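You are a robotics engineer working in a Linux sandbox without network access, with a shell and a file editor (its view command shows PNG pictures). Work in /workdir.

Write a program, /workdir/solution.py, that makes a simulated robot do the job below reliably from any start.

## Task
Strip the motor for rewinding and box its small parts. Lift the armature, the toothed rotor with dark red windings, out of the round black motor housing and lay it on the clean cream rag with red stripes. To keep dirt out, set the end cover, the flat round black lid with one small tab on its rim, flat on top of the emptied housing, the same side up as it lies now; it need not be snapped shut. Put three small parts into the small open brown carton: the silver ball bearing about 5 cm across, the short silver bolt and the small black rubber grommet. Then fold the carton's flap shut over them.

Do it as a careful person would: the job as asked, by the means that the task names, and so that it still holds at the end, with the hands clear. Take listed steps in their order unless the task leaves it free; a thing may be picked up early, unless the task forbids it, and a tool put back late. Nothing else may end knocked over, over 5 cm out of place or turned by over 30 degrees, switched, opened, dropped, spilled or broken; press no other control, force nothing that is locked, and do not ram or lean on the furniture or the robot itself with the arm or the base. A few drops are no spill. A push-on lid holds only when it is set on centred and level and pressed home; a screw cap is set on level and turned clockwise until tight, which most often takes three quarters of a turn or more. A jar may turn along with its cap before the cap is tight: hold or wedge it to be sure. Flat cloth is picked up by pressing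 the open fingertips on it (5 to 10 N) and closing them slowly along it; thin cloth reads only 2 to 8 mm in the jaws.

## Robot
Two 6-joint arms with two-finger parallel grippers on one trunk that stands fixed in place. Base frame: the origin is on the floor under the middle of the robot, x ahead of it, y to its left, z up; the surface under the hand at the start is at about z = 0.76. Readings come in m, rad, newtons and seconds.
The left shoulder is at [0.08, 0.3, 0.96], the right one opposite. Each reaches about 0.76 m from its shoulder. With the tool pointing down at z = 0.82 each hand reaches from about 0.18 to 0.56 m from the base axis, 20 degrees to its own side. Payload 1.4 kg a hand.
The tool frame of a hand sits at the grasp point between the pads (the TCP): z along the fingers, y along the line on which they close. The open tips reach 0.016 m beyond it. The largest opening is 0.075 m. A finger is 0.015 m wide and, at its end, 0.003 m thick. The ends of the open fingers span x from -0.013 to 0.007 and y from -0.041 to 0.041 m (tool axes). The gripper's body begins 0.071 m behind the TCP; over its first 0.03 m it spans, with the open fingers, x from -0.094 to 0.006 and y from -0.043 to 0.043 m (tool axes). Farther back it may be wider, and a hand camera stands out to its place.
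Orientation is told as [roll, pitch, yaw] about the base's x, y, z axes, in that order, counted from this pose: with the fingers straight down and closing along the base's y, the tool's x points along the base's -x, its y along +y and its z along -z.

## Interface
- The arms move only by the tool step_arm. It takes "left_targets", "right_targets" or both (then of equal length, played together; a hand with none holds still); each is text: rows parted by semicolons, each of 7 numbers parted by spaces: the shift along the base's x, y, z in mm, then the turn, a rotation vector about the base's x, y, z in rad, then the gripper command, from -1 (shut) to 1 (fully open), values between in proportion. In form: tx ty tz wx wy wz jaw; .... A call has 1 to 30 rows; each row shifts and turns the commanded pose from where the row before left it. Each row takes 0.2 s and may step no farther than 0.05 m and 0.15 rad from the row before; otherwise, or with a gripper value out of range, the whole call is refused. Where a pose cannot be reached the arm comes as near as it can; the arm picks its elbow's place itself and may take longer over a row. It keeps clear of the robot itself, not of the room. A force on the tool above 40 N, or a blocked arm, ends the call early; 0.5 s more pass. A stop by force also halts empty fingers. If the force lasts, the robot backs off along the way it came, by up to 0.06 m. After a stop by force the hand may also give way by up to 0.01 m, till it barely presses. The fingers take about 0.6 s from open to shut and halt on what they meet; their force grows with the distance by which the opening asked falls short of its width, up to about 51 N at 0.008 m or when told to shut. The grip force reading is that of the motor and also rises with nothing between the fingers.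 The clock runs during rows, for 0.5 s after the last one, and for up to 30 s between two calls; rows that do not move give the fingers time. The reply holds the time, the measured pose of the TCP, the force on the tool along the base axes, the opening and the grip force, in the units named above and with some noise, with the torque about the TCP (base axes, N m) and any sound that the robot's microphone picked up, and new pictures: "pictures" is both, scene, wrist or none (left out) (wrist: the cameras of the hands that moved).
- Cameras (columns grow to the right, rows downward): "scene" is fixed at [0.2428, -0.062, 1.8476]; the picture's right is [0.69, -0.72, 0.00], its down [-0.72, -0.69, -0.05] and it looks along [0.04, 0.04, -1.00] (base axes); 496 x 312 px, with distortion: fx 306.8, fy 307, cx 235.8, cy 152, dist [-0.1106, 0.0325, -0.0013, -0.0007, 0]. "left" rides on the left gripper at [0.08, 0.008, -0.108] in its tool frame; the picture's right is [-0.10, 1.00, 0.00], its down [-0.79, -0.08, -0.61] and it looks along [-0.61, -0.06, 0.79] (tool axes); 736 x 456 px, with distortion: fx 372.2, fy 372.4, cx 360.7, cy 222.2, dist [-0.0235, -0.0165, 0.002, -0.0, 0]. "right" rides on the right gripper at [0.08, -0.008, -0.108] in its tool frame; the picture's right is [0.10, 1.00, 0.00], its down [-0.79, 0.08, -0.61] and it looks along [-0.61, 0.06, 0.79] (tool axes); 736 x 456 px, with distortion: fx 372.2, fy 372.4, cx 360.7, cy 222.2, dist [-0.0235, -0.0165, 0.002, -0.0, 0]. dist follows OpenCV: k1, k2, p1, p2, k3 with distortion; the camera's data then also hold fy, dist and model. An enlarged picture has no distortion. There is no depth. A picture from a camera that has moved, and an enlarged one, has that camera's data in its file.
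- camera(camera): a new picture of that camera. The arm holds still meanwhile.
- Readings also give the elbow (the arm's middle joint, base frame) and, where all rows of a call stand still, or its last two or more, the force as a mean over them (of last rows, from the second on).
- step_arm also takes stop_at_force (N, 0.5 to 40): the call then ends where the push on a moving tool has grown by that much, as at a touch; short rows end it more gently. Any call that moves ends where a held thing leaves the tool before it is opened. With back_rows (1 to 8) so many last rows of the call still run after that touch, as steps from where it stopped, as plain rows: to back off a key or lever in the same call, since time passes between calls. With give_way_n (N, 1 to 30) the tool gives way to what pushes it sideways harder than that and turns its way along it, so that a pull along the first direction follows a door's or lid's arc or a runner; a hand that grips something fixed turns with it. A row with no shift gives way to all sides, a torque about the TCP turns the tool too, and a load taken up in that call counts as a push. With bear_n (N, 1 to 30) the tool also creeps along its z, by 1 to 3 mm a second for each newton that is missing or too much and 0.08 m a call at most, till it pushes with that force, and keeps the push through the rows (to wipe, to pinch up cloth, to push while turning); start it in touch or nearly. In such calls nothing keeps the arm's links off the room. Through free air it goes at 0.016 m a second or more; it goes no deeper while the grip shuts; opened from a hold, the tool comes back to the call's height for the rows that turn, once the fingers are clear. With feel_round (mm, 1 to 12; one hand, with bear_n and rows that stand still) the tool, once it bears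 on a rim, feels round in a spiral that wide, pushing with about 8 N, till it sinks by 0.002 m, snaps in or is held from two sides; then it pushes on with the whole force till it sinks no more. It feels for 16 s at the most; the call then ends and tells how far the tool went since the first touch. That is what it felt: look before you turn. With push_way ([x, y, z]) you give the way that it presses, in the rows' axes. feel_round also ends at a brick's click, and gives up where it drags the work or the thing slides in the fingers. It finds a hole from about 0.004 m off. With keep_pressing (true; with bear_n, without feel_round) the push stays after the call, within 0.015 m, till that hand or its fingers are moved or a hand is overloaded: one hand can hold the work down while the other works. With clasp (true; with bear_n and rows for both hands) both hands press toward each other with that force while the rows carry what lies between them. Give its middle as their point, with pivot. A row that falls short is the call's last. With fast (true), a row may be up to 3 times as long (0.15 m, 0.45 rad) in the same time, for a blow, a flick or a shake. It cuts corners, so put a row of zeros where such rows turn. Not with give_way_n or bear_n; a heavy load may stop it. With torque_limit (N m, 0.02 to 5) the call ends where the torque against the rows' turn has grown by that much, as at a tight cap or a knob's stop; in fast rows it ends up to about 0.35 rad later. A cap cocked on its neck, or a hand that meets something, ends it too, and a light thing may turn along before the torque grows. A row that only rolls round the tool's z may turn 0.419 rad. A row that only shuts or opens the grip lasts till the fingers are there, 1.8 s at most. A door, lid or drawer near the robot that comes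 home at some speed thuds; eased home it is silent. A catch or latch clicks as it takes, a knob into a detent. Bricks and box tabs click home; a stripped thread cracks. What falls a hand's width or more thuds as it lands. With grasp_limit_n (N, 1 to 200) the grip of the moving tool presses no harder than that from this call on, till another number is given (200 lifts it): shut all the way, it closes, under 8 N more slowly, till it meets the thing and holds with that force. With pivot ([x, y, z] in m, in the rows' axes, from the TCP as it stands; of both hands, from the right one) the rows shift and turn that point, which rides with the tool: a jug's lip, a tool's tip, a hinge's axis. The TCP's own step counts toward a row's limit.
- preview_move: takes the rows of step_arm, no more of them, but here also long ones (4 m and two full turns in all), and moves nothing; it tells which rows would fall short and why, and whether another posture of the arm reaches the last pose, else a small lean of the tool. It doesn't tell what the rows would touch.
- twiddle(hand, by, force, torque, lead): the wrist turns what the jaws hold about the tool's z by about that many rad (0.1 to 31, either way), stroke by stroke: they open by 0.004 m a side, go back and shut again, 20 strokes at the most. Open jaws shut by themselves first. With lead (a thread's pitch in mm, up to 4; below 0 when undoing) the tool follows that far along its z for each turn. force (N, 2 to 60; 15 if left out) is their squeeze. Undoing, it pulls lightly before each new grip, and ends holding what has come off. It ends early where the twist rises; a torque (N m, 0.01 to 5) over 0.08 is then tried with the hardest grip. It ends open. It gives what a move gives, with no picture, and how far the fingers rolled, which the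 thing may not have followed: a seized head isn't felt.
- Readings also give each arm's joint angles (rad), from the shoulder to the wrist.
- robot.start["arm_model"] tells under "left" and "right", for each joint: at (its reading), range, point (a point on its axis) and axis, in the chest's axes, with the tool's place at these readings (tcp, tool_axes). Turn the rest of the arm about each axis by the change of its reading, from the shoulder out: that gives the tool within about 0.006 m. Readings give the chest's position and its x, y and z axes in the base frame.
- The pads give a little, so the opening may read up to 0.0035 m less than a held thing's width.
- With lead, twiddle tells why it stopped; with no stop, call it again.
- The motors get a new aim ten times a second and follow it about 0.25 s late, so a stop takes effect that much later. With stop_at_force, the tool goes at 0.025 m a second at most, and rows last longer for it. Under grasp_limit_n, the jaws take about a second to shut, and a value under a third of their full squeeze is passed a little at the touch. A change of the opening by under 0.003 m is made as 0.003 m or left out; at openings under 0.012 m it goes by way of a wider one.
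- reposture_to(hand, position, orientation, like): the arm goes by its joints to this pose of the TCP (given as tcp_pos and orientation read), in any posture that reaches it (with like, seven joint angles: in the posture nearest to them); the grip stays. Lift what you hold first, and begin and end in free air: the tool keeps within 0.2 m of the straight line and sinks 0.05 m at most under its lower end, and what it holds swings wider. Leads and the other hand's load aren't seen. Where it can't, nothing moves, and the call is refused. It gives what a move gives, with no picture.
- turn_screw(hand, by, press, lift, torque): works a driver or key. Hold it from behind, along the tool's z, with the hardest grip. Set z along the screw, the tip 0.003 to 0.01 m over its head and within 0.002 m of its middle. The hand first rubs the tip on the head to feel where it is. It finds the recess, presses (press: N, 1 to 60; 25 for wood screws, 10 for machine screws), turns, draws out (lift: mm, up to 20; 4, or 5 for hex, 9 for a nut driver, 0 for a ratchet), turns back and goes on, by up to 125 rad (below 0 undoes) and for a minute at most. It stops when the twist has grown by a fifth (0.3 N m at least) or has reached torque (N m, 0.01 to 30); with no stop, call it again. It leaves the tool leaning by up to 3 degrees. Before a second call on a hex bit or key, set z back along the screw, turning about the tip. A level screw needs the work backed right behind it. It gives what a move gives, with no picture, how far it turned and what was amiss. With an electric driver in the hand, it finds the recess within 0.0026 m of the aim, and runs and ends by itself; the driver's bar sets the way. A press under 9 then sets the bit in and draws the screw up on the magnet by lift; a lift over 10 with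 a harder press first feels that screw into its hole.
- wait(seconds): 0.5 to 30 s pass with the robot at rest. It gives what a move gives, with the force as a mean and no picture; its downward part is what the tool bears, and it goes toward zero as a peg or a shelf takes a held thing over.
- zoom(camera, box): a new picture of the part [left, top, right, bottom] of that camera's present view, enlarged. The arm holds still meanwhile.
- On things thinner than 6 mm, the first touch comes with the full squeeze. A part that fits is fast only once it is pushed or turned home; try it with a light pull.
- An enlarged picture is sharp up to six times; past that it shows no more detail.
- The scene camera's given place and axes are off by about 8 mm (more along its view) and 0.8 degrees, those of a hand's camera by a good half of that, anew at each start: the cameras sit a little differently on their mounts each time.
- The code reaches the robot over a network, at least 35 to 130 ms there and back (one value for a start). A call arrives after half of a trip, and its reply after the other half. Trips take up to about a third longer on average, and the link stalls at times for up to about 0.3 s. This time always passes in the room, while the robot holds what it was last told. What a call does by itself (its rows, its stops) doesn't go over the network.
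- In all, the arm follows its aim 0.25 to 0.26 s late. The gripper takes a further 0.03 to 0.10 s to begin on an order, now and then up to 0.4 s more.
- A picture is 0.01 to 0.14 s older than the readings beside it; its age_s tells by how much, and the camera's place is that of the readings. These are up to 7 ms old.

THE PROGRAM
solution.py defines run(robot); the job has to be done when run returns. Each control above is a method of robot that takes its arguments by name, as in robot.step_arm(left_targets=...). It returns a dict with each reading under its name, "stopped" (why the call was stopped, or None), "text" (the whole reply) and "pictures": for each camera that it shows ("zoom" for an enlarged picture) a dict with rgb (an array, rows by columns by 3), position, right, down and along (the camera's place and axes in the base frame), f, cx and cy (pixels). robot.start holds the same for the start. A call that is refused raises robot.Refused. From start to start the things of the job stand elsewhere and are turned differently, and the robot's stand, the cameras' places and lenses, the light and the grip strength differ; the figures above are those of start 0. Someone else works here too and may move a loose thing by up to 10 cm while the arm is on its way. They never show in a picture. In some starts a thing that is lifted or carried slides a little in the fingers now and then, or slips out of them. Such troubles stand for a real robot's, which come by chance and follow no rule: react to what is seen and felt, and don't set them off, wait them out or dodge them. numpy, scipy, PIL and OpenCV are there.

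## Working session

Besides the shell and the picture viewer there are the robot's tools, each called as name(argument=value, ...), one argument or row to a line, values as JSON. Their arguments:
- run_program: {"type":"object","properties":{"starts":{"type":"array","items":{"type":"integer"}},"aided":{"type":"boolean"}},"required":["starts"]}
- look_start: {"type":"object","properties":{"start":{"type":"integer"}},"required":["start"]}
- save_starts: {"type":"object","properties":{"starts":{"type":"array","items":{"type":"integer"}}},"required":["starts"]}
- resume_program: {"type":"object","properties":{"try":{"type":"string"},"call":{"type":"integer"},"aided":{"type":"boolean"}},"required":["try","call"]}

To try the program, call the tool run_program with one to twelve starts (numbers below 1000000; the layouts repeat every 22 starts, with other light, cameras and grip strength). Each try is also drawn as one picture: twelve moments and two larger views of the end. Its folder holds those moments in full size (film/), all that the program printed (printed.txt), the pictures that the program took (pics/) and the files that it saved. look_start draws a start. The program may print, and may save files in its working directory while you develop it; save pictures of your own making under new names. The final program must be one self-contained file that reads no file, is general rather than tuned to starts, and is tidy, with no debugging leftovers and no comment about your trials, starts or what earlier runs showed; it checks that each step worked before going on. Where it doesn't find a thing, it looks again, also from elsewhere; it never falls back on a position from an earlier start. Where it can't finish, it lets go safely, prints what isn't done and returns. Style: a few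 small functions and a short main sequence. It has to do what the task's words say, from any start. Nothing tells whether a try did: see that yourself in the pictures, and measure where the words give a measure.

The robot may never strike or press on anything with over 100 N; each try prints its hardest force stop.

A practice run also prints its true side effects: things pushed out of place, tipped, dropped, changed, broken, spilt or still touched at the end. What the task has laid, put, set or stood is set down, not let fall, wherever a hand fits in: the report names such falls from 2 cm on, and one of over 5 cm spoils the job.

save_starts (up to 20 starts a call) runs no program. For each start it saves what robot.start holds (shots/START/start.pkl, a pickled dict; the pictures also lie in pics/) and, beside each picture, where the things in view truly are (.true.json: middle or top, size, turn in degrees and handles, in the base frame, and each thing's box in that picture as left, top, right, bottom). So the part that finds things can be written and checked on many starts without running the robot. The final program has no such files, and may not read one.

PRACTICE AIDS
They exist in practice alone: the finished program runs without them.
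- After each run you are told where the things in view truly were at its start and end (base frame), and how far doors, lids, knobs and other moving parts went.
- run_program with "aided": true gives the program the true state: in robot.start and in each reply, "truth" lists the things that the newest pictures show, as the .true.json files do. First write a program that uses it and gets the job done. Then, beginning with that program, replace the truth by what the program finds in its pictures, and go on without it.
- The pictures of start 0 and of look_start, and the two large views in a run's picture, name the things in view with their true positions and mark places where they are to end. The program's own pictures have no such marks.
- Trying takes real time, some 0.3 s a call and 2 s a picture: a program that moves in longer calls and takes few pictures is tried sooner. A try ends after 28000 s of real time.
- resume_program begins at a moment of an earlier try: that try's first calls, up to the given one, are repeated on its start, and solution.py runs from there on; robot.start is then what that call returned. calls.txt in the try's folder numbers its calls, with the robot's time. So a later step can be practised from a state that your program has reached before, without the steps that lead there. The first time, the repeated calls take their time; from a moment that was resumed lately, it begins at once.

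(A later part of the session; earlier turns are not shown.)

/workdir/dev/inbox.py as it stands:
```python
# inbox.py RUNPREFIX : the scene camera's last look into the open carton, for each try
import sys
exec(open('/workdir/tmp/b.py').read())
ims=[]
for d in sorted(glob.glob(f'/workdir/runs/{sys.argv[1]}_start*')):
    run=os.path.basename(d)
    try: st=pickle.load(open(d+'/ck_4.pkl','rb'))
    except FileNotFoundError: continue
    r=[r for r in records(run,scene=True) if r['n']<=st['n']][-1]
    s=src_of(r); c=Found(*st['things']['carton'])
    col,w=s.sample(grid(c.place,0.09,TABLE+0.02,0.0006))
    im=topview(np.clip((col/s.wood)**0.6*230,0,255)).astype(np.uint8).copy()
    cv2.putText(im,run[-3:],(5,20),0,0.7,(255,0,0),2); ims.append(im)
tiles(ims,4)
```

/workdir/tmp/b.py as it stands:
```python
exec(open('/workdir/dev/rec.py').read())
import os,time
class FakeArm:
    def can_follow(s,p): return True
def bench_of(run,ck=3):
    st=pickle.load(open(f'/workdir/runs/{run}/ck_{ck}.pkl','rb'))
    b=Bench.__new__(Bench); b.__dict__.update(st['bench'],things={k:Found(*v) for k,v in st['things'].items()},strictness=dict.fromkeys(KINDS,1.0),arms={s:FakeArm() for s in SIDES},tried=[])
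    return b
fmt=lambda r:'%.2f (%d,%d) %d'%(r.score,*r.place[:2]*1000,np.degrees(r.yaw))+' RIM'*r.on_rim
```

run_program(
  starts=[224,225,226,227,228,229,230,231,232,233,234,235],
)

```text
start 224: the program ran to its end; ended at 649 s after 493 calls; force stops 0; side effects: none; picture: runs/049_start224/film.png
truly, at the start (base frame, m): motor armature middle [0.53, 0.23, 0.797], turned -90.0 degrees; clean cream rag middle [0.473, 0.438, 0.761], its own corners [[0.366, 0.535, 0.761], [0.375, 0.338, 0.761], [0.573, 0.345, 0.762], [0.565, 0.542, 0.761]], 100% lying open; motor end cover middle [0.571, 0.05, 0.774], turned -90.0 degrees; motor housing middle [0.53, 0.224, 0.783], turned -90.0 degrees; old bearing middle [0.397, 0.284, 0.767], turned -44.0 degrees; small open carton middle [0.38, -0.122, 0.817], turned 124.0 degrees; rubber grommet middle [0.521, 0.133, 0.771], turned -173.0 degrees; short bolt middle [0.381, 0.197, 0.764], turned -26.0 degrees; carton flap middle [0.325, -0.16, 0.881], turned to 11.7 degrees (shut 180.0, open 0.0); compressor shaft middle [0.704, 0.347, 0.904], turned to -0.0 degrees (shut 0.0, open 360.0); compressor pulley seat middle [0.704, 0.347, 0.863], turned to 0.0 degrees (shut 0.0, open 360.0); air-con compressor middle [0.722, 0.345, 0.833], turned -90.0 degrees; small pry bar middle [0.775, 0.291, 0.767], turned 4.0 degrees; grey screwdriver middle [0.748, 0.061, 0.776], turned -13.0 degrees; extension bar middle [0.748, 0.101, 0.768], turned -22.0 degrees; small spanner middle [0.81, 0.238, 0.765], turned -30.0 degrees
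truly, at the end (base frame, m): motor armature middle [0.451, 0.44, 0.793], turned -90.0 degrees; clean cream rag middle [0.472, 0.438, 0.761], its own corners [[0.366, 0.534, 0.761], [0.375, 0.337, 0.761], [0.572, 0.345, 0.762], [0.564, 0.541, 0.761]], 100% lying open; motor end cover middle [0.536, 0.23, 0.82], turned -90.0 degrees; motor housing middle [0.525, 0.225, 0.783], turned -89.0 degrees; old bearing middle [0.381, -0.132, 0.771], turned 29.0 degrees; small open carton middle [0.381, -0.121, 0.817], turned 124.0 degrees; rubber grommet middle [0.372, -0.127, 0.79], turned -141.0 degrees; carton flap middle [0.367, -0.131, 0.876], turned to 180.0 degrees (shut 180.0, open 0.0); vice jaw middle [0.48, -0.718, 0.83], slid to -0.0 (shut 0.0, open 0.08); vice screw bar middle [0.48, -0.793, 0.806], turned to -0.0 degrees (shut 0.0, open 200.0)
truly, parts that move: carton flap turns from 180 (shut) to 0 (open) degrees: 11.7 at the start, 11.7 to 180 on the way, 180 at the end; compressor shaft turns from 0 (shut) to 360 (open) degrees: -0 at the start, -0 to -0 on the way, -0 at the end; compressor pulley seat turns from 0 (shut) to 360 (open) degrees: 0 at the start, 0 to 0 on the way, 0 at the end; vice jaw slides from 0 (shut) to 80 (open) mm: -0 at the start, -0 to -0 on the way, -0 at the end; vice screw bar turns from 0 (shut) to 200 (open) degrees: -0 at the start, -0 to -0 on the way, -0 at the end
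Setback: the left arm stopped: stopped in row 7 (left hand): the held thing left the tool; the commanded pose is now the measured one.
The job is done.
cpu 125

start 225: the program ran to its end; ended at 582 s after 446 calls; force stops 0; side effects: none; picture: runs/049_start225/film.png
truly, at the start (base frame, m): motor armature middle [0.48, 0.23, 0.797], turned -90.0 degrees; clean cream rag middle [0.423, 0.438, 0.761], its own corners [[0.316, 0.535, 0.761], [0.325, 0.338, 0.761], [0.523, 0.345, 0.762], [0.515, 0.542, 0.761]], 100% lying open; motor end cover middle [0.455, 0.065, 0.774], turned -10.0 degrees; motor housing middle [0.48, 0.224, 0.783], turned -90.0 degrees; old bearing middle [0.308, 0.238, 0.767], turned 107.0 degrees; small open carton middle [0.339, -0.125, 0.817], turned -134.0 degrees; rubber grommet middle [0.284, 0.044, 0.771], turned -20.0 degrees; short bolt middle [0.386, 0.262, 0.764], turned 59.0 degrees; carton flap middle [0.387, -0.172, 0.881], turned to 11.7 degrees (shut 180.0, open 0.0); compressor shaft middle [0.654, 0.347, 0.904], turned to -0.0 degrees (shut 0.0, open 360.0); air-con compressor middle [0.672, 0.345, 0.833], turned -90.0 degrees; small pry bar middle [0.725, 0.291, 0.767], turned 4.0 degrees; grey screwdriver middle [0.698, 0.061, 0.776], turned -13.0 degrees; extension bar middle [0.698, 0.101, 0.768], turned -22.0 degrees; small spanner middle [0.76, 0.238, 0.765], turned -30.0 degrees; small hex key middle [0.765, 0.215, 0.766], turned -92.0 degrees
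truly, at the end (base frame, m): motor armature middle [0.413, 0.436, 0.794], turned -89.0 degrees; clean cream rag middle [0.423, 0.438, 0.761], its own corners [[0.316, 0.535, 0.761], [0.325, 0.338, 0.761], [0.523, 0.345, 0.762], [0.515, 0.542, 0.761]], 100% lying open; motor end cover middle [0.47, 0.244, 0.82], turned 20.0 degrees; motor housing middle [0.477, 0.225, 0.783], turned -90.0 degrees; old bearing middle [0.331, -0.12, 0.771], turned 69.0 degrees; small open carton middle [0.339, -0.125, 0.817], turned -134.0 degrees; rubber grommet middle [0.337, -0.126, 0.79], turned -22.0 degrees; short bolt middle [0.314, -0.155, 0.773], turned 146.0 degrees; carton flap middle [0.351, -0.137, 0.876], turned to 180.0 degrees (shut 180.0, open 0.0); vice jaw middle [0.43, -0.718, 0.83], slid to -0.0 (shut 0.0, open 0.08); six-hundred-millimetre wiper pack middle [0.099, 1.002, 1.07], turned 0.0 degrees; vice screw bar middle [0.43, -0.793, 0.806], turned to -0.0 degrees (shut 0.0, open 200.0); six-hundred-millimetre wiper pack middle [0.263, 1.002, 1.07], turned 0.0 degrees
truly, parts that move: carton flap turns from 180 (shut) to 0 (open) degrees: 11.7 at the start, 11.7 to 180 on the way, 180 at the end; compressor shaft turns from 0 (shut) to 360 (open) degrees: -0 at the start, -0 to -0 on the way, -0 at the end; vice jaw slides from 0 (shut) to 80 (open) mm: -0 at the start, -0 to -0 on the way, -0 at the end; compressor pulley seat turns from 0 (shut) to 360 (open) degrees: 0 at the start, 0 to 0 on the way, 0 at the end; vice screw bar turns from 0 (shut) to 200 (open) degrees: -0 at the start, -0 to -0 on the way, -0 at the end
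The job is done.
cpu 121

start 226: the program ran to its end; ended at 554 s after 365 calls; force stops 0; side effects: none; picture: runs/049_start226/film.png
truly, at the start (base frame, m): motor armature middle [0.48, 0.23, 0.797], turned -90.0 degrees; clean cream rag middle [0.423, 0.438, 0.761], its own corners [[0.316, 0.535, 0.761], [0.325, 0.338, 0.761], [0.523, 0.345, 0.762], [0.515, 0.542, 0.761]], 100% lying open; motor end cover middle [0.438, 0.054, 0.774], turned -171.0 degrees; motor housing middle [0.48, 0.224, 0.783], turned -90.0 degrees; old bearing middle [0.371, 0.208, 0.767], turned -2.0 degrees; small open carton middle [0.42, -0.124, 0.817], turned -94.0 degrees; rubber grommet middle [0.314, 0.087, 0.771], turned -163.0 degrees; short bolt middle [0.447, 0.14, 0.764], turned -1.0 degrees; carton flap middle [0.487, -0.128, 0.881], turned to 11.7 degrees (shut 180.0, open 0.0); compressor pulley seat middle [0.654, 0.347, 0.863], turned to 0.0 degrees (shut 0.0, open 360.0); air-con compressor middle [0.672, 0.345, 0.833], turned -90.0 degrees; small pry bar middle [0.725, 0.291, 0.767], turned 4.0 degrees; grey screwdriver middle [0.698, 0.061, 0.776], turned -13.0 degrees; extension bar middle [0.698, 0.101, 0.768], turned -22.0 degrees; small spanner middle [0.76, 0.238, 0.765], turned -30.0 degrees; small hex key middle [0.765, 0.215, 0.766], turned -92.0 degrees
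truly, at the end (base frame, m): motor armature middle [0.421, 0.437, 0.793], turned -90.0 degrees; clean cream rag middle [0.423, 0.438, 0.761], its own corners [[0.316, 0.535, 0.761], [0.325, 0.338, 0.761], [0.523, 0.345, 0.762], [0.515, 0.542, 0.761]], 100% lying open; motor end cover middle [0.479, 0.218, 0.82], turned -170.0 degrees; motor housing middle [0.477, 0.225, 0.783], turned -90.0 degrees; old bearing middle [0.416, -0.122, 0.771], turned 0.0 degrees; small open carton middle [0.421, -0.123, 0.817], turned -93.0 degrees; short bolt middle [0.442, -0.166, 0.768], turned -73.0 degrees; carton flap middle [0.438, -0.124, 0.876], turned to 180.0 degrees (shut 180.0, open 0.0); vice jaw middle [0.43, -0.718, 0.83], slid to -0.0 (shut 0.0, open 0.08); vice screw bar middle [0.43, -0.793, 0.806], turned to -0.0 degrees (shut 0.0, open 200.0)
truly, parts that move: carton flap turns from 180 (shut) to 0 (open) degrees: 11.7 at the start, 11.7 to 180 on the way, 180 at the end; compressor pulley seat turns from 0 (shut) to 360 (open) degrees: 0 at the start, 0 to 0 on the way, 0 at the end; vice jaw slides from 0 (shut) to 80 (open) mm: -0 at the start, -0 to -0 on the way, -0 at the end; compressor shaft turns from 0 (shut) to 360 (open) degrees: -0 at the start, -0 to -0 on the way, -0 at the end; vice screw bar turns from 0 (shut) to 200 (open) degrees: -0 at the start, -0 to -0 on the way, -0 at the end
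Setback: the bearing is not where it was.
The job is done.
cpu 113

start 227: the program ran to its end; ended at 519 s after 410 calls; force stops 0; side effects: none; picture: runs/049_start227/film.png
truly, at the start (base frame, m): motor armature middle [0.43, 0.23, 0.797], turned -90.0 degrees; clean cream rag middle [0.373, 0.438, 0.761], its own corners [[0.266, 0.535, 0.761], [0.275, 0.338, 0.761], [0.473, 0.345, 0.762], [0.465, 0.542, 0.761]], 100% lying open; motor end cover middle [0.471, 0.05, 0.774], turned -90.0 degrees; motor housing middle [0.43, 0.224, 0.783], turned -90.0 degrees; old bearing middle [0.257, 0.299, 0.767], turned 37.0 degrees; small open carton middle [0.388, -0.13, 0.817], turned 155.0 degrees; rubber grommet middle [0.287, 0.112, 0.771], turned -16.0 degrees; carton flap middle [0.36, -0.191, 0.881], turned to 11.7 degrees (shut 180.0, open 0.0); compressor shaft middle [0.604, 0.347, 0.904], turned to -0.0 degrees (shut 0.0, open 360.0); air-con compressor middle [0.622, 0.345, 0.833], turned -90.0 degrees; small pry bar middle [0.675, 0.291, 0.767], turned 4.0 degrees; grey screwdriver middle [0.648, 0.061, 0.776], turned -13.0 degrees; extension bar middle [0.648, 0.101, 0.768], turned -22.0 degrees; small spanner middle [0.71, 0.238, 0.765], turned -30.0 degrees; small hex key middle [0.715, 0.215, 0.766], turned -92.0 degrees; medium hex key middle [0.679, 0.151, 0.766], turned -160.0 degrees
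truly, at the end (base frame, m): motor armature middle [0.371, 0.437, 0.794], turned -90.0 degrees; clean cream rag middle [0.373, 0.438, 0.761], its own corners [[0.266, 0.535, 0.761], [0.275, 0.338, 0.761], [0.473, 0.345, 0.762], [0.465, 0.542, 0.761]], 100% lying open; motor end cover middle [0.439, 0.231, 0.82], turned -90.0 degrees; motor housing middle [0.428, 0.225, 0.783], turned -90.0 degrees; old bearing middle [0.383, -0.142, 0.771], turned 132.0 degrees; small open carton middle [0.388, -0.13, 0.817], turned 155.0 degrees; rubber grommet middle [0.383, -0.145, 0.79], turned 93.0 degrees; short bolt middle [0.353, -0.108, 0.768], turned -31.0 degrees; carton flap middle [0.38, -0.146, 0.876], turned to 180.0 degrees (shut 180.0, open 0.0); vice jaw middle [0.38, -0.718, 0.83], slid to -0.0 (shut 0.0, open 0.08); vice screw bar middle [0.38, -0.793, 0.806], turned to -0.0 degrees (shut 0.0, open 200.0)
truly, parts that move: carton flap turns from 180 (shut) to 0 (open) degrees: 11.7 at the start, 11.7 to 180 on the way, 180 at the end; compressor shaft turns from 0 (shut) to 360 (open) degrees: -0 at the start, -0 to -0 on the way, -0 at the end; compressor pulley seat turns from 0 (shut) to 360 (open) degrees: 0 at the start, 0 to 0 on the way, 0 at the end; vice screw bar turns from 0 (shut) to 200 (open) degrees: -0 at the start, -0 to -0 on the way, -0 at the end; vice jaw slides from 0 (shut) to 80 (open) mm: -0 at the start, -0 to -0 on the way, -0 at the end
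The job is done.
cpu 113

start 228: the program ran to its end; ended at 490 s after 322 calls; force stops 0; side effects: none; picture: runs/049_start228/film.png
truly, at the start (base frame, m): motor armature middle [0.43, 0.23, 0.797], turned -90.0 degrees; clean cream rag middle [0.373, 0.438, 0.761], its own corners [[0.266, 0.535, 0.761], [0.275, 0.338, 0.761], [0.473, 0.345, 0.762], [0.465, 0.542, 0.761]], 100% lying open; motor end cover middle [0.471, 0.05, 0.774], turned -90.0 degrees; motor housing middle [0.43, 0.224, 0.783], turned -90.0 degrees; old bearing middle [0.263, 0.215, 0.767], turned 178.0 degrees; small open carton middle [0.319, -0.186, 0.817], turned 66.0 degrees; rubber grommet middle [0.369, 0.103, 0.771], turned -171.0 degrees; carton flap middle [0.258, -0.159, 0.881], turned to 11.7 degrees (shut 180.0, open 0.0); compressor shaft middle [0.604, 0.347, 0.904], turned to -0.0 degrees (shut 0.0, open 360.0); compressor pulley seat middle [0.604, 0.347, 0.863], turned to 0.0 degrees (shut 0.0, open 360.0); air-con compressor middle [0.622, 0.345, 0.833], turned -90.0 degrees; small pry bar middle [0.675, 0.291, 0.767], turned 4.0 degrees; grey screwdriver middle [0.648, 0.061, 0.776], turned -13.0 degrees; extension bar middle [0.648, 0.101, 0.768], turned -22.0 degrees; small spanner middle [0.71, 0.238, 0.765], turned -30.0 degrees; small hex key middle [0.715, 0.215, 0.766], turned -92.0 degrees
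truly, at the end (base frame, m): motor armature middle [0.373, 0.437, 0.794], turned -90.0 degrees; clean cream rag middle [0.373, 0.438, 0.761], its own corners [[0.266, 0.535, 0.761], [0.275, 0.338, 0.761], [0.473, 0.345, 0.762], [0.465, 0.542, 0.761]], 100% lying open; motor end cover middle [0.44, 0.23, 0.82], turned -90.0 degrees; motor housing middle [0.429, 0.225, 0.783], turned -90.0 degrees; small open carton middle [0.32, -0.187, 0.817], turned 66.0 degrees; rubber grommet middle [0.318, -0.187, 0.79], turned -146.0 degrees; carton flap middle [0.304, -0.179, 0.876], turned to 180.0 degrees (shut 180.0, open 0.0); vice jaw middle [0.38, -0.718, 0.83], slid to -0.0 (shut 0.0, open 0.08); vice screw bar middle [0.38, -0.793, 0.806], turned to -0.0 degrees (shut 0.0, open 200.0)
truly, parts that move: carton flap turns from 180 (shut) to 0 (open) degrees: 11.7 at the start, 11.7 to 180 on the way, 180 at the end; compressor shaft turns from 0 (shut) to 360 (open) degrees: -0 at the start, -0 to -0 on the way, -0 at the end; compressor pulley seat turns from 0 (shut) to 360 (open) degrees: 0 at the start, 0 to 0 on the way, 0 at the end; vice screw bar turns from 0 (shut) to 200 (open) degrees: -0 at the start, -0 to -0 on the way, -0 at the end; vice jaw slides from 0 (shut) to 80 (open) mm: -0 at the start, -0 to -0 on the way, -0 at the end
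Setback: the left arm stopped: stopped in row 6 (left hand): the held thing left the tool; the commanded pose is now the measured one.
The job is done.
cpu 111

start 229: the program ran to its end; ended at 597 s after 543 calls; force stops 0; side effects: none; picture: runs/049_start229/film.png
truly, at the start (base frame, m): motor armature middle [0.48, 0.23, 0.797], turned -90.0 degrees; clean cream rag middle [0.423, 0.438, 0.761], its own corners [[0.316, 0.535, 0.761], [0.325, 0.338, 0.761], [0.523, 0.345, 0.762], [0.515, 0.542, 0.761]], 100% lying open; motor end cover middle [0.521, 0.05, 0.774], turned -90.0 degrees; motor housing middle [0.48, 0.224, 0.783], turned -90.0 degrees; old bearing middle [0.298, 0.201, 0.767], turned 126.0 degrees; small open carton middle [0.411, -0.139, 0.817], turned -85.0 degrees; rubber grommet middle [0.306, 0.014, 0.771], turned -110.0 degrees; short bolt middle [0.369, 0.175, 0.764], turned -111.0 degrees; carton flap middle [0.478, -0.133, 0.881], turned to 11.7 degrees (shut 180.0, open 0.0); compressor shaft middle [0.654, 0.347, 0.904], turned to -0.0 degrees (shut 0.0, open 360.0); air-con compressor middle [0.672, 0.345, 0.833], turned -90.0 degrees; small pry bar middle [0.725, 0.291, 0.767], turned 4.0 degrees; grey screwdriver middle [0.698, 0.061, 0.776], turned -13.0 degrees; extension bar middle [0.698, 0.101, 0.768], turned -22.0 degrees; small spanner middle [0.76, 0.238, 0.765], turned -30.0 degrees; small hex key middle [0.765, 0.215, 0.766], turned -92.0 degrees
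truly, at the end (base frame, m): motor armature middle [0.42, 0.435, 0.793], turned -84.0 degrees; clean cream rag middle [0.423, 0.438, 0.761], its own corners [[0.316, 0.535, 0.761], [0.325, 0.338, 0.761], [0.523, 0.345, 0.762], [0.515, 0.542, 0.761]], 100% lying open; motor end cover middle [0.487, 0.242, 0.82], turned -61.0 degrees; motor housing middle [0.474, 0.228, 0.783], turned -90.0 degrees; old bearing middle [0.403, -0.149, 0.771], turned 44.0 degrees; small open carton middle [0.412, -0.14, 0.817], turned -86.0 degrees; rubber grommet middle [0.411, -0.142, 0.79], turned -86.0 degrees; short bolt middle [0.427, -0.179, 0.768], turned 127.0 degrees; carton flap middle [0.43, -0.139, 0.876], turned to 180.0 degrees (shut 180.0, open 0.0); vice jaw middle [0.43, -0.718, 0.83], slid to -0.0 (shut 0.0, open 0.08); vice screw bar middle [0.43, -0.793, 0.806], turned to -0.0 degrees (shut 0.0, open 200.0)
truly, parts that move: carton flap turns from 180 (shut) to 0 (open) degrees: 11.7 at the start, 11.7 to 180 on the way, 180 at the end; compressor shaft turns from 0 (shut) to 360 (open) degrees: -0 at the start, -0 to -0 on the way, -0 at the end; vice jaw slides from 0 (shut) to 80 (open) mm: -0 at the start, -0 to -0 on the way, -0 at the end; compressor pulley seat turns from 0 (shut) to 360 (open) degrees: 0 at the start, 0 to 0 on the way, 0 at the end; vice screw bar turns from 0 (shut) to 200 (open) degrees: -0 at the start, -0 to -0 on the way, -0 at the end
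Setback: the left arm stopped: stopped in row 6 (left hand): the held thing left the tool; the commanded pose is now the measured one.
Setback: the left arm stopped: stopped in row 6 (left hand): the held thing left the tool; the commanded pose is now the measured one.
The job is done.
cpu 122

start 230: the program ran to its end; ended at 500 s after 392 calls; force stops 0; side effects: none; picture: runs/049_start230/film.png
truly, at the start (base frame, m): motor armature middle [0.48, 0.23, 0.797], turned -90.0 degrees; clean cream rag middle [0.423, 0.438, 0.761], its own corners [[0.316, 0.535, 0.761], [0.325, 0.338, 0.761], [0.523, 0.345, 0.762], [0.515, 0.542, 0.761]], 100% lying open; motor end cover middle [0.521, 0.05, 0.774], turned -90.0 degrees; motor housing middle [0.48, 0.224, 0.783], turned -90.0 degrees; old bearing middle [0.311, 0.164, 0.767], turned -11.0 degrees; small open carton middle [0.356, -0.098, 0.817], turned 122.0 degrees; rubber grommet middle [0.372, 0.131, 0.771], turned 168.0 degrees; carton flap middle [0.299, -0.133, 0.881], turned to 11.7 degrees (shut 180.0, open 0.0); compressor shaft middle [0.654, 0.347, 0.904], turned to -0.0 degrees (shut 0.0, open 360.0); compressor pulley seat middle [0.654, 0.347, 0.863], turned to 0.0 degrees (shut 0.0, open 360.0); air-con compressor middle [0.672, 0.345, 0.833], turned -90.0 degrees; small pry bar middle [0.725, 0.291, 0.767], turned 4.0 degrees; grey screwdriver middle [0.698, 0.061, 0.776], turned -13.0 degrees; extension bar middle [0.698, 0.101, 0.768], turned -22.0 degrees; small spanner middle [0.76, 0.238, 0.765], turned -30.0 degrees; small hex key middle [0.765, 0.215, 0.766], turned -92.0 degrees
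truly, at the end (base frame, m): motor armature middle [0.416, 0.436, 0.794], turned -87.0 degrees; clean cream rag middle [0.423, 0.438, 0.761], its own corners [[0.316, 0.535, 0.761], [0.325, 0.338, 0.761], [0.523, 0.345, 0.762], [0.515, 0.542, 0.761]], 100% lying open; motor end cover middle [0.488, 0.232, 0.82], turned -90.0 degrees; motor housing middle [0.477, 0.226, 0.783], turned -90.0 degrees; small open carton middle [0.354, -0.098, 0.817], turned 121.0 degrees; rubber grommet middle [0.346, -0.102, 0.79], turned -176.0 degrees; short bolt middle [0.372, -0.121, 0.773], turned -147.0 degrees; carton flap middle [0.339, -0.107, 0.876], turned to 180.0 degrees (shut 180.0, open 0.0); vice jaw middle [0.43, -0.718, 0.83], slid to -0.0 (shut 0.0, open 0.08); vice screw bar middle [0.43, -0.793, 0.806], turned to -0.0 degrees (shut 0.0, open 200.0); six-hundred-millimetre wiper pack middle [0.181, 1.006, 1.07], turned 0.0 degrees
truly, parts that move: carton flap turns from 180 (shut) to 0 (open) degrees: 11.7 at the start, 11.7 to 180 on the way, 180 at the end; compressor shaft turns from 0 (shut) to 360 (open) degrees: -0 at the start, -0 to -0 on the way, -0 at the end; compressor pulley seat turns from 0 (shut) to 360 (open) degrees: 0 at the start, 0 to 0 on the way, 0 at the end; vice jaw slides from 0 (shut) to 80 (open) mm: -0 at the start, -0 to -0 on the way, -0 at the end; vice screw bar turns from 0 (shut) to 200 (open) degrees: -0 at the start, -0 to -0 on the way, -0 at the end
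The job is done.
cpu 115

start 231: the program ran to its end; ended at 609 s after 565 calls; force stops 0; side effects: none; picture: runs/049_start231/film.png
truly, at the start (base frame, m): motor armature middle [0.43, 0.23, 0.797], turned -90.0 degrees; clean cream rag middle [0.373, 0.438, 0.761], its own corners [[0.266, 0.535, 0.761], [0.275, 0.338, 0.761], [0.473, 0.345, 0.762], [0.465, 0.542, 0.761]], 100% lying open; motor end cover middle [0.396, 0.051, 0.774], turned -3.0 degrees; motor housing middle [0.43, 0.224, 0.783], turned -90.0 degrees; old bearing middle [0.321, 0.297, 0.767], turned -116.0 degrees; small open carton middle [0.381, -0.108, 0.817], turned 122.0 degrees; rubber grommet middle [0.299, 0.113, 0.771], turned 80.0 degrees; carton flap middle [0.324, -0.144, 0.881], turned to 11.7 degrees (shut 180.0, open 0.0); compressor pulley seat middle [0.604, 0.347, 0.863], turned to 0.0 degrees (shut 0.0, open 360.0); air-con compressor middle [0.622, 0.345, 0.833], turned -90.0 degrees; small pry bar middle [0.675, 0.291, 0.767], turned 4.0 degrees; grey screwdriver middle [0.648, 0.061, 0.776], turned -13.0 degrees; extension bar middle [0.648, 0.101, 0.768], turned -22.0 degrees; small spanner middle [0.71, 0.238, 0.765], turned -30.0 degrees; small hex key middle [0.715, 0.215, 0.766], turned -92.0 degrees; medium hex key middle [0.679, 0.151, 0.766], turned -160.0 degrees
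truly, at the end (base frame, m): motor armature middle [0.368, 0.439, 0.793], turned -89.0 degrees; clean cream rag middle [0.373, 0.438, 0.761], its own corners [[0.266, 0.535, 0.761], [0.275, 0.338, 0.761], [0.473, 0.345, 0.762], [0.465, 0.542, 0.761]], 100% lying open; motor end cover middle [0.429, 0.239, 0.82], turned -2.0 degrees; motor housing middle [0.43, 0.224, 0.783], turned -90.0 degrees; small open carton middle [0.379, -0.108, 0.817], turned 120.0 degrees; rubber grommet middle [0.402, -0.098, 0.79], turned 111.0 degrees; short bolt middle [0.361, -0.083, 0.773], turned -66.0 degrees; carton flap middle [0.364, -0.116, 0.876], turned to 180.0 degrees (shut 180.0, open 0.0); vice jaw middle [0.38, -0.718, 0.83], slid to -0.0 (shut 0.0, open 0.08); vice screw bar middle [0.38, -0.793, 0.806], turned to -0.0 degrees (shut 0.0, open 200.0)
truly, parts that move: carton flap turns from 180 (shut) to 0 (open) degrees: 11.7 at the start, 11.7 to 180 on the way, 180 at the end; compressor pulley seat turns from 0 (shut) to 360 (open) degrees: 0 at the start, 0 to 0 on the way, 0 at the end; vice jaw slides from 0 (shut) to 80 (open) mm: -0 at the start, -0 to -0 on the way, -0 at the end; compressor shaft turns from 0 (shut) to 360 (open) degrees: -0 at the start, -0 to -0 on the way, -0 at the end; vice screw bar turns from 0 (shut) to 200 (open) degrees: -0 at the start, -0 to -0 on the way, -0 at the end
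Setback: the fingers missed the bolt.
Setback: the left arm stopped: out of reach.
The job is done.
cpu 139

start 232: the program ran to its end; ended at 559 s after 384 calls; force stops 0; side effects: none; picture: runs/049_start232/film.png
truly, at the start (base frame, m): motor armature middle [0.43, 0.23, 0.797], turned -90.0 degrees; clean cream rag middle [0.373, 0.438, 0.761], its own corners [[0.266, 0.535, 0.761], [0.275, 0.338, 0.761], [0.473, 0.345, 0.762], [0.465, 0.542, 0.761]], 100% lying open; motor end cover middle [0.418, 0.065, 0.774], turned 3.0 degrees; motor housing middle [0.43, 0.224, 0.783], turned -90.0 degrees; old bearing middle [0.254, 0.282, 0.767], turned -85.0 degrees; small open carton middle [0.396, -0.222, 0.817], turned 168.0 degrees; rubber grommet middle [0.245, 0.087, 0.771], turned -128.0 degrees; short bolt middle [0.327, 0.164, 0.764], turned -80.0 degrees; carton flap middle [0.382, -0.288, 0.881], turned to 11.1 degrees (shut 180.0, open 0.0); compressor pulley seat middle [0.604, 0.347, 0.863], turned to 0.0 degrees (shut 0.0, open 360.0); air-con compressor middle [0.622, 0.345, 0.833], turned -90.0 degrees; small pry bar middle [0.675, 0.291, 0.767], turned 4.0 degrees; grey screwdriver middle [0.648, 0.061, 0.776], turned -13.0 degrees; extension bar middle [0.648, 0.101, 0.768], turned -22.0 degrees; small spanner middle [0.71, 0.238, 0.765], turned -30.0 degrees; small hex key middle [0.715, 0.215, 0.766], turned -92.0 degrees
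truly, at the end (base frame, m): motor armature middle [0.37, 0.435, 0.793], turned -93.0 degrees; clean cream rag middle [0.373, 0.438, 0.761], its own corners [[0.266, 0.535, 0.761], [0.275, 0.338, 0.761], [0.473, 0.345, 0.762], [0.465, 0.542, 0.761]], 100% lying open; motor end cover middle [0.425, 0.241, 0.82], turned 4.0 degrees; motor housing middle [0.429, 0.224, 0.783], turned -90.0 degrees; old bearing middle [0.392, -0.238, 0.771], turned -50.0 degrees; small open carton middle [0.395, -0.226, 0.817], turned 167.0 degrees; rubber grommet middle [0.395, -0.233, 0.79], turned -37.0 degrees; carton flap middle [0.391, -0.243, 0.876], turned to 180.0 degrees (shut 180.0, open 0.0); vice jaw middle [0.38, -0.718, 0.83], slid to -0.0 (shut 0.0, open 0.08); vice screw bar middle [0.38, -0.793, 0.806], turned to -0.0 degrees (shut 0.0, open 200.0); six-hundred-millimetre wiper pack middle [0.049, 1.002, 1.07], turned 0.0 degrees; six-hundred-millimetre wiper pack middle [0.131, 1.006, 1.07], turned 0.0 degrees; six-hundred-millimetre wiper pack middle [0.213, 1.002, 1.07], turned 0.0 degrees; six-hundred-millimetre wiper pack middle [-0.033, 1.006, 1.07], turned 0.0 degrees
truly, parts that move: carton flap turns from 180 (shut) to 0 (open) degrees: 11.1 at the start, 11 to 180 on the way, 180 at the end; compressor pulley seat turns from 0 (shut) to 360 (open) degrees: 0 at the start, 0 to 0 on the way, 0 at the end; vice jaw slides from 0 (shut) to 80 (open) mm: -0 at the start, -0 to -0 on the way, -0 at the end; vice screw bar turns from 0 (shut) to 200 (open) degrees: -0 at the start, -0 to -0 on the way, -0 at the end; compressor shaft turns from 0 (shut) to 360 (open) degrees: -0 at the start, -0 to -0 on the way, -0 at the end
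Setback: the left arm stopped: stopped in row 6 (left hand): the held thing left the tool; the commanded pose is now the measured one.
Setback: the bearing is not where it was.
The job is done.
cpu 116

start 233: the program ran to its end; ended at 542 s after 405 calls; force stops 0; side effects: none; picture: runs/049_start233/film.png
truly, at the start (base frame, m): motor armature middle [0.43, 0.23, 0.797], turned -90.0 degrees; clean cream rag middle [0.373, 0.438, 0.761], its own corners [[0.266, 0.535, 0.761], [0.275, 0.338, 0.761], [0.473, 0.345, 0.762], [0.465, 0.542, 0.761]], 100% lying open; motor end cover middle [0.373, -0.008, 0.774], turned -109.0 degrees; motor housing middle [0.43, 0.224, 0.783], turned -90.0 degrees; old bearing middle [0.314, 0.237, 0.767], turned -156.0 degrees; small open carton middle [0.276, -0.165, 0.817], turned -3.0 degrees; rubber grommet middle [0.384, 0.119, 0.771], turned -98.0 degrees; carton flap middle [0.279, -0.098, 0.881], turned to 11.7 degrees (shut 180.0, open 0.0); air-con compressor middle [0.622, 0.345, 0.833], turned -90.0 degrees; small pry bar middle [0.675, 0.291, 0.767], turned 4.0 degrees; grey screwdriver middle [0.648, 0.061, 0.776], turned -13.0 degrees; extension bar middle [0.648, 0.101, 0.768], turned -22.0 degrees; small spanner middle [0.71, 0.238, 0.765], turned -30.0 degrees; small hex key middle [0.715, 0.215, 0.766], turned -92.0 degrees; medium hex key middle [0.679, 0.151, 0.766], turned -160.0 degrees; chrome wrench socket middle [0.763, 0.281, 0.772], turned -5.0 degrees
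truly, at the end (base frame, m): motor armature middle [0.372, 0.437, 0.794], turned -90.0 degrees; clean cream rag middle [0.373, 0.438, 0.761], its own corners [[0.266, 0.535, 0.761], [0.275, 0.338, 0.761], [0.473, 0.345, 0.762], [0.465, 0.542, 0.761]], 100% lying open; motor end cover middle [0.436, 0.226, 0.82], turned -108.0 degrees; motor housing middle [0.429, 0.224, 0.783], turned -90.0 degrees; old bearing middle [0.271, -0.167, 0.771], turned 127.0 degrees; small open carton middle [0.276, -0.164, 0.817], turned -3.0 degrees; rubber grommet middle [0.273, -0.173, 0.79], turned -8.0 degrees; short bolt middle [0.233, -0.161, 0.768], turned -165.0 degrees; carton flap middle [0.276, -0.146, 0.876], turned to 180.0 degrees (shut 180.0, open 0.0); vice jaw middle [0.38, -0.718, 0.83], slid to -0.0 (shut 0.0, open 0.08); vice screw bar middle [0.38, -0.793, 0.806], turned to -0.0 degrees (shut 0.0, open 200.0); six-hundred-millimetre wiper pack middle [0.131, 1.006, 1.07], turned 0.0 degrees; six-hundred-millimetre wiper pack middle [0.213, 1.002, 1.07], turned 0.0 degrees
truly, parts that move: carton flap turns from 180 (shut) to 0 (open) degrees: 11.7 at the start, 11.7 to 180 on the way, 180 at the end; vice jaw slides from 0 (shut) to 80 (open) mm: -0 at the start, -0 to -0 on the way, -0 at the end; vice screw bar turns from 0 (shut) to 200 (open) degrees: -0 at the start, -0 to -0 on the way, -0 at the end; compressor shaft turns from 0 (shut) to 360 (open) degrees: -0 at the start, -0 to -0 on the way, -0 at the end; compressor pulley seat turns from 0 (shut) to 360 (open) degrees: 0 at the start, 0 to 0 on the way, 0 at the end
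Setback: the bearing is not where it was.
The job is done.
cpu 117

start 234: the program ran to its end; ended at 533 s after 397 calls; force stops 0; side effects: none; picture: runs/049_start234/film.png
truly, at the start (base frame, m): motor armature middle [0.43, 0.18, 0.797], turned -90.0 degrees; clean cream rag middle [0.373, 0.388, 0.761], its own corners [[0.266, 0.485, 0.761], [0.275, 0.288, 0.761], [0.473, 0.295, 0.762], [0.465, 0.492, 0.761]], 100% lying open; motor end cover middle [0.388, -0.007, 0.774], turned 161.0 degrees; motor housing middle [0.43, 0.174, 0.783], turned -90.0 degrees; old bearing middle [0.285, 0.142, 0.767], turned 58.0 degrees; small open carton middle [0.403, -0.233, 0.817], turned 179.0 degrees; rubber grommet middle [0.365, 0.092, 0.771], turned -6.0 degrees; carton flap middle [0.402, -0.301, 0.88], turned to 8.1 degrees (shut 180.0, open 0.0); compressor shaft middle [0.604, 0.297, 0.904], turned to -0.0 degrees (shut 0.0, open 360.0); compressor pulley seat middle [0.604, 0.297, 0.863], turned to 0.0 degrees (shut 0.0, open 360.0); air-con compressor middle [0.622, 0.295, 0.833], turned -90.0 degrees; small pry bar middle [0.675, 0.241, 0.767], turned 4.0 degrees; small spanner middle [0.71, 0.188, 0.765], turned -30.0 degrees; small hex key middle [0.715, 0.165, 0.766], turned -92.0 degrees; ball-pein hammer middle [0.652, -0.11, 0.777], turned -25.0 degrees; extension bar middle [0.648, 0.051, 0.768], turned -22.0 degrees
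truly, at the end (base frame, m): motor armature middle [0.369, 0.387, 0.793], turned -90.0 degrees; clean cream rag middle [0.373, 0.388, 0.761], its own corners [[0.266, 0.485, 0.761], [0.275, 0.288, 0.761], [0.473, 0.295, 0.762], [0.465, 0.492, 0.761]], 100% lying open; motor end cover middle [0.429, 0.167, 0.82], turned 167.0 degrees; motor housing middle [0.429, 0.174, 0.783], turned -90.0 degrees; old bearing middle [0.401, -0.245, 0.771], turned -161.0 degrees; small open carton middle [0.403, -0.233, 0.817], turned 179.0 degrees; rubber grommet middle [0.404, -0.237, 0.79], turned -68.0 degrees; short bolt middle [0.361, -0.235, 0.768], turned 2.0 degrees; carton flap middle [0.402, -0.251, 0.876], turned to 180.0 degrees (shut 180.0, open 0.0); vice jaw middle [0.38, -0.768, 0.83], slid to -0.0 (shut 0.0, open 0.08); six-hundred-millimetre wiper pack middle [0.213, 0.952, 1.07], turned 0.0 degrees; vice screw bar middle [0.38, -0.843, 0.806], turned to -0.0 degrees (shut 0.0, open 200.0)
truly, parts that move: carton flap turns from 180 (shut) to 0 (open) degrees: 8.1 at the start, 8.1 to 180 on the way, 180 at the end; compressor shaft turns from 0 (shut) to 360 (open) degrees: -0 at the start, -0 to -0 on the way, -0 at the end; compressor pulley seat turns from 0 (shut) to 360 (open) degrees: 0 at the start, 0 to 0 on the way, 0 at the end; vice jaw slides from 0 (shut) to 80 (open) mm: -0 at the start, -0 to -0 on the way, -0 at the end; vice screw bar turns from 0 (shut) to 200 (open) degrees: -0 at the start, -0 to -0 on the way, -0 at the end
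Setback: the left arm stopped: stopped in row 4 (left hand): the held thing left the tool; the commanded pose is now the measured one.
The job is done.
cpu 113

start 235: the program ran to its end; ended at 542 s after 366 calls; force stops 0; side effects: none; picture: runs/049_start235/film.png
truly, at the start (base frame, m): motor armature middle [0.43, 0.23, 0.797], turned -90.0 degrees; clean cream rag middle [0.373, 0.438, 0.761], its own corners [[0.266, 0.535, 0.761], [0.275, 0.338, 0.761], [0.473, 0.345, 0.762], [0.465, 0.542, 0.761]], 100% lying open; motor end cover middle [0.471, 0.05, 0.774], turned -90.0 degrees; motor housing middle [0.43, 0.224, 0.783], turned -90.0 degrees; old bearing middle [0.306, 0.235, 0.767], turned -65.0 degrees; small open carton middle [0.307, -0.104, 0.817], turned -178.0 degrees; rubber grommet middle [0.257, 0.165, 0.771], turned 136.0 degrees; short bolt middle [0.431, 0.147, 0.764], turned -48.0 degrees; carton flap middle [0.309, -0.171, 0.881], turned to 11.7 degrees (shut 180.0, open 0.0); compressor shaft middle [0.604, 0.347, 0.904], turned to -0.0 degrees (shut 0.0, open 360.0); air-con compressor middle [0.622, 0.345, 0.833], turned -90.0 degrees; small pry bar middle [0.675, 0.291, 0.767], turned 4.0 degrees; grey screwdriver middle [0.648, 0.061, 0.776], turned -13.0 degrees; extension bar middle [0.648, 0.101, 0.768], turned -22.0 degrees; small spanner middle [0.71, 0.238, 0.765], turned -30.0 degrees; small hex key middle [0.715, 0.215, 0.766], turned -92.0 degrees
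truly, at the end (base frame, m): motor armature middle [0.369, 0.438, 0.793], turned -90.0 degrees; clean cream rag middle [0.373, 0.438, 0.761], its own corners [[0.266, 0.535, 0.761], [0.275, 0.338, 0.761], [0.473, 0.345, 0.762], [0.465, 0.542, 0.761]], 100% lying open; motor end cover middle [0.44, 0.232, 0.82], turned -90.0 degrees; motor housing middle [0.429, 0.226, 0.783], turned -90.0 degrees; small open carton middle [0.307, -0.103, 0.817], turned -178.0 degrees; rubber grommet middle [0.308, -0.106, 0.79], turned -106.0 degrees; short bolt middle [0.263, -0.097, 0.773], turned 148.0 degrees; carton flap middle [0.307, -0.121, 0.876], turned to 180.0 degrees (shut 180.0, open 0.0); vice jaw middle [0.38, -0.718, 0.83], slid to -0.0 (shut 0.0, open 0.08); vice screw bar middle [0.38, -0.793, 0.806], turned to -0.0 degrees (shut 0.0, open 200.0)
truly, parts that move: carton flap turns from 180 (shut) to 0 (open) degrees: 11.7 at the start, 11.7 to 180 on the way, 180 at the end; compressor shaft turns from 0 (shut) to 360 (open) degrees: -0 at the start, -0 to -0 on the way, -0 at the end; compressor pulley seat turns from 0 (shut) to 360 (open) degrees: 0 at the start, 0 to 0 on the way, 0 at the end; vice jaw slides from 0 (shut) to 80 (open) mm: -0 at the start, -0 to -0 on the way, -0 at the end; vice screw bar turns from 0 (shut) to 200 (open) degrees: -0 at the start, -0 to -0 on the way, -0 at the end
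Setback: the bearing is not where it was.
The job is done.
cpu 115
```

```bash
cd /workdir && python3 dev/inbox.py 049; sed -n '/STEP 3/,/STEP 4/p' runs/049_start231/log.txt | cut -c1-190; for s in 224 228 229 232 234; do echo -n "$s: "; grep -E "PICK|Setback.*(held thing|slipped)" runs/049_start$s/log.txt | awk '/PICK/{p=$NF} /Setback/{printf "%s ", p}'; echo; done
```

```text
[184  213] == STEP 3 put the bearing, the bolt and the grommet into the carton
[184  213] way NONE
[185  213] way left cost 0.04 slope 0.20 detail 0.0 joints [ 0.01  0.24  2.43  0.31  0.13 -0.68]
[185  213] PICK bearing
[188  226]    left bearing 0.90 [ 1 -1] 0
[191  229]    left bearing 0.87 [0 1] 0
[194  233] jaws 0 -> 0.0475 56.1 miss [-0.9  1.3 -1.4] [0.1 0.2 0.1]
[203  247] touch miss [-0.3 -0.   0.7] [-0.  -0.1 -0.2] steps 2 [ 0.9  1.4 -2.6] [0.1, 0.5, 1.1] [-0.8, -1.7, 4.7]
[204  248] jaws 0.068 -> 0.0686 0.2 miss [1.2 1.  0.4] [0.1 0.1 0.3]
[230  257] way right cost 0.00 slope 0.00 detail None joints [0.87 0.85 1.42 0.86 0.   0.52]
[230  257] PICK bearing
[233  272]    right bearing 0.91 [0 2] 0
[236  275]    right bearing 0.87 [ 1 -1] 0
[239  279] jaws 0 -> 0.0512 55.2 miss [ 0.4 -0.2  1. ] [-0.2  0.1  0.1]
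[242  284] way right cost 1.08 slope 0.20 detail None joints [ 0.56  0.36  1.6   0.98  0.   -0.02]
[244  286]    right carton 0.40 [-3  1] 0
[244  286]    right carton 0.40 [-3  1] 0
[253  300] jaws 0.0572 -> 0.0571 0.1 miss [-1.   0.2 -1.5] [0.1 0.1 0. ]
[284  312]    ! right hand would fall short: row 7 (row 7: the arm would meet the robot's body; short by 0.028 m and 0.0 rad; no clear posture reaches the last pose f
[285  312] way right cost 1.35 slope 0.50 detail None joints [ 1.19  1.07  1.04  0.59 -0.25  0.48]
[286  312] way left cost 0.25 slope 0.35 detail 0.0 joints [-0.41  0.15  2.58  0.17  0.25 -0.77]
[287  312] way left cost 0.25 slope 0.35 detail 0.0 joints [-0.41  0.15  2.58  0.17  0.25 -0.77]
[287  312] PICK bolt
[290  329]    left bolt 0.80 [ 1 -1] 0
[293  332]    left bolt 0.77 [ 1 -1] 0
[297  337] touch miss [-1.6 -0.4  3.4] [ 0.1  0.2 -0.1] steps 1 [-5.4  1.1  7.4] [-1.0, -0.2, 1.7] [-0.5, -1.1, 1.6]
[298  339] jaws 0 -> 0.0 42.7 miss [-5.   1.8  3.9] [ 0.4  0.9 -0.1]
[299  340] jaws 0.03 -> 0.03 0.1 miss [-5.   1.8  3.9] [ 0.3  0.9 -0. ]
[299  340] >> Setback: the fingers missed the bolt.
[325  348]    ! right hand would fall short: row 7 (row 7: the arm would meet the robot's body; short by 0.028 m and 0.0 rad; no clear posture reaches the last pose f
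[326  348] way right cost 1.35 slope 0.50 detail None joints [ 1.19  1.07  1.04  0.59 -0.25  0.48]
[327  348] way left cost 0.55 slope 0.35 detail 0.0 joints [-0.41  0.15  2.58  0.17  0.25 -0.77]
[328  348] way left cost 0.55 slope 0.35 detail 0.0 joints [-0.41  0.15  2.58  0.17  0.25 -0.77]
[328  348] PICK bolt
[331  365]    left bolt 0.78 [ 2 -1] 0
[334  368]    left bolt 0.77 [ 0 -1] 0
[338  373]    ! left hand out of reach, approached as far as the arm can: row 4 (row 4: the arm would meet the robot's body; short by 0.003 m and 0.0 rad)
[338  373] >> Setback: the left arm stopped: out of reach.
[364  381] way right cost 1.35 slope 0.50 detail None joints [ 1.19  1.07  1.04  0.59 -0.25  0.48]
[365  381] way left cost 0.60 slope 0.20 detail 0.0 joints [-0.34  0.22  2.47  0.27  0.09 -0.46]
[366  381] way left cost 0.60 slope 0.20 detail 0.0 joints [-0.34  0.22  2.47  0.27  0.09 -0.46]
[366  381] PICK bolt
[369  397]    left bolt 0.78 [ 1 -2] 7
[372  401]    left bolt 0.79 [0 0] 0
[378  408] touch miss [-3.4 -0.1 -0.8] [ 0.3  0.3 -0.1] steps 2 [-2.5 -0.7 -2.5] [-0.5, 0.6, 0.9] [-3.6, 0.5, 13.5]
[379  409] jaws 0 -> 0.0092 56.4 miss [-0.3  0.   0.5] [ 0.1  0.  -0.2]
[389  423] touch miss [-1.   0.  -0.6] [ 0.1  0.2 -0.1] steps 2 [ 0.6  0.6 -1.9] [-0.8, 0.8, 1.4] [-1.7, 1.3, 6.9]
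[390  424] jaws 0.03 -> 0.0304 0.1 miss [ 1.8 -5.2  0.8] [-1.3 -0.3  0.1]
[416  433] way right cost 0.24 slope 0.35 detail None joints [ 0.94  0.61  1.86  0.36 -0.18  0.52]
[416  433] PICK bolt
[419  450]    right bolt 0.73 [2 1] 0
[422  454]    right bolt 0.74 [-1  1] 0
[428  461] touch miss [0.5 1.7 1.9] [ 0.4 -0.2  0.1] steps 2 [ 1.1  0.9 -2.4] [-1.5, -2.3, 1.2] [-2.9, -1.3, 6.3]
[429  462] jaws 0 -> 0.004 56.0 miss [ 1.8 -2.2  0.5] [-0.3 -0.2  0. ]
[432  466] way right cost 0.72 slope 0.20 detail None joints [ 0.54  0.39  1.57  1.18 -0.2   1.54]
[434  471]    right carton 0.49 [0 1] 0
[434  471]    right carton 0.49 [0 1] 0
[442  484] jaws 0.01 -> 0.0099 0.0 miss [-2.1 -1.4 -1.7] [ 0.1 -0.  -0.2]
[474  497] way right cost 0.00 slope 0.00 detail None joints [0.97 0.94 1.24 0.96 0.   1.67]
[474  497] PICK grommet
[477  518]    right grommet 0.81 [-1  4] 0
[480  521]    right grommet 0.71 [0 1] 0
[483  527] jaws 0 -> 0.0221 15.5 miss [-0.3 -2.2 -4.5] [-0.6  0.1 -0.2]
[486  531] way right cost 0.72 slope 0.30 detail None joints [ 0.56  0.26  1.73  0.85  0.   -0.01]
[488  535]    right carton 0.61 [-1  0] 0
[488  535]    right carton 0.61 [-1  0] 0
[497  548] jaws 0.0281 -> 0.0281 0.1 miss [-1.8 -1.3 -2.1] [0.2 0.2 0.2]
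[528  562] == STEP 4 fold the flap shut
224: armature 
228: cover 
229: armature cover 
232: bearing 
234: cover 
```

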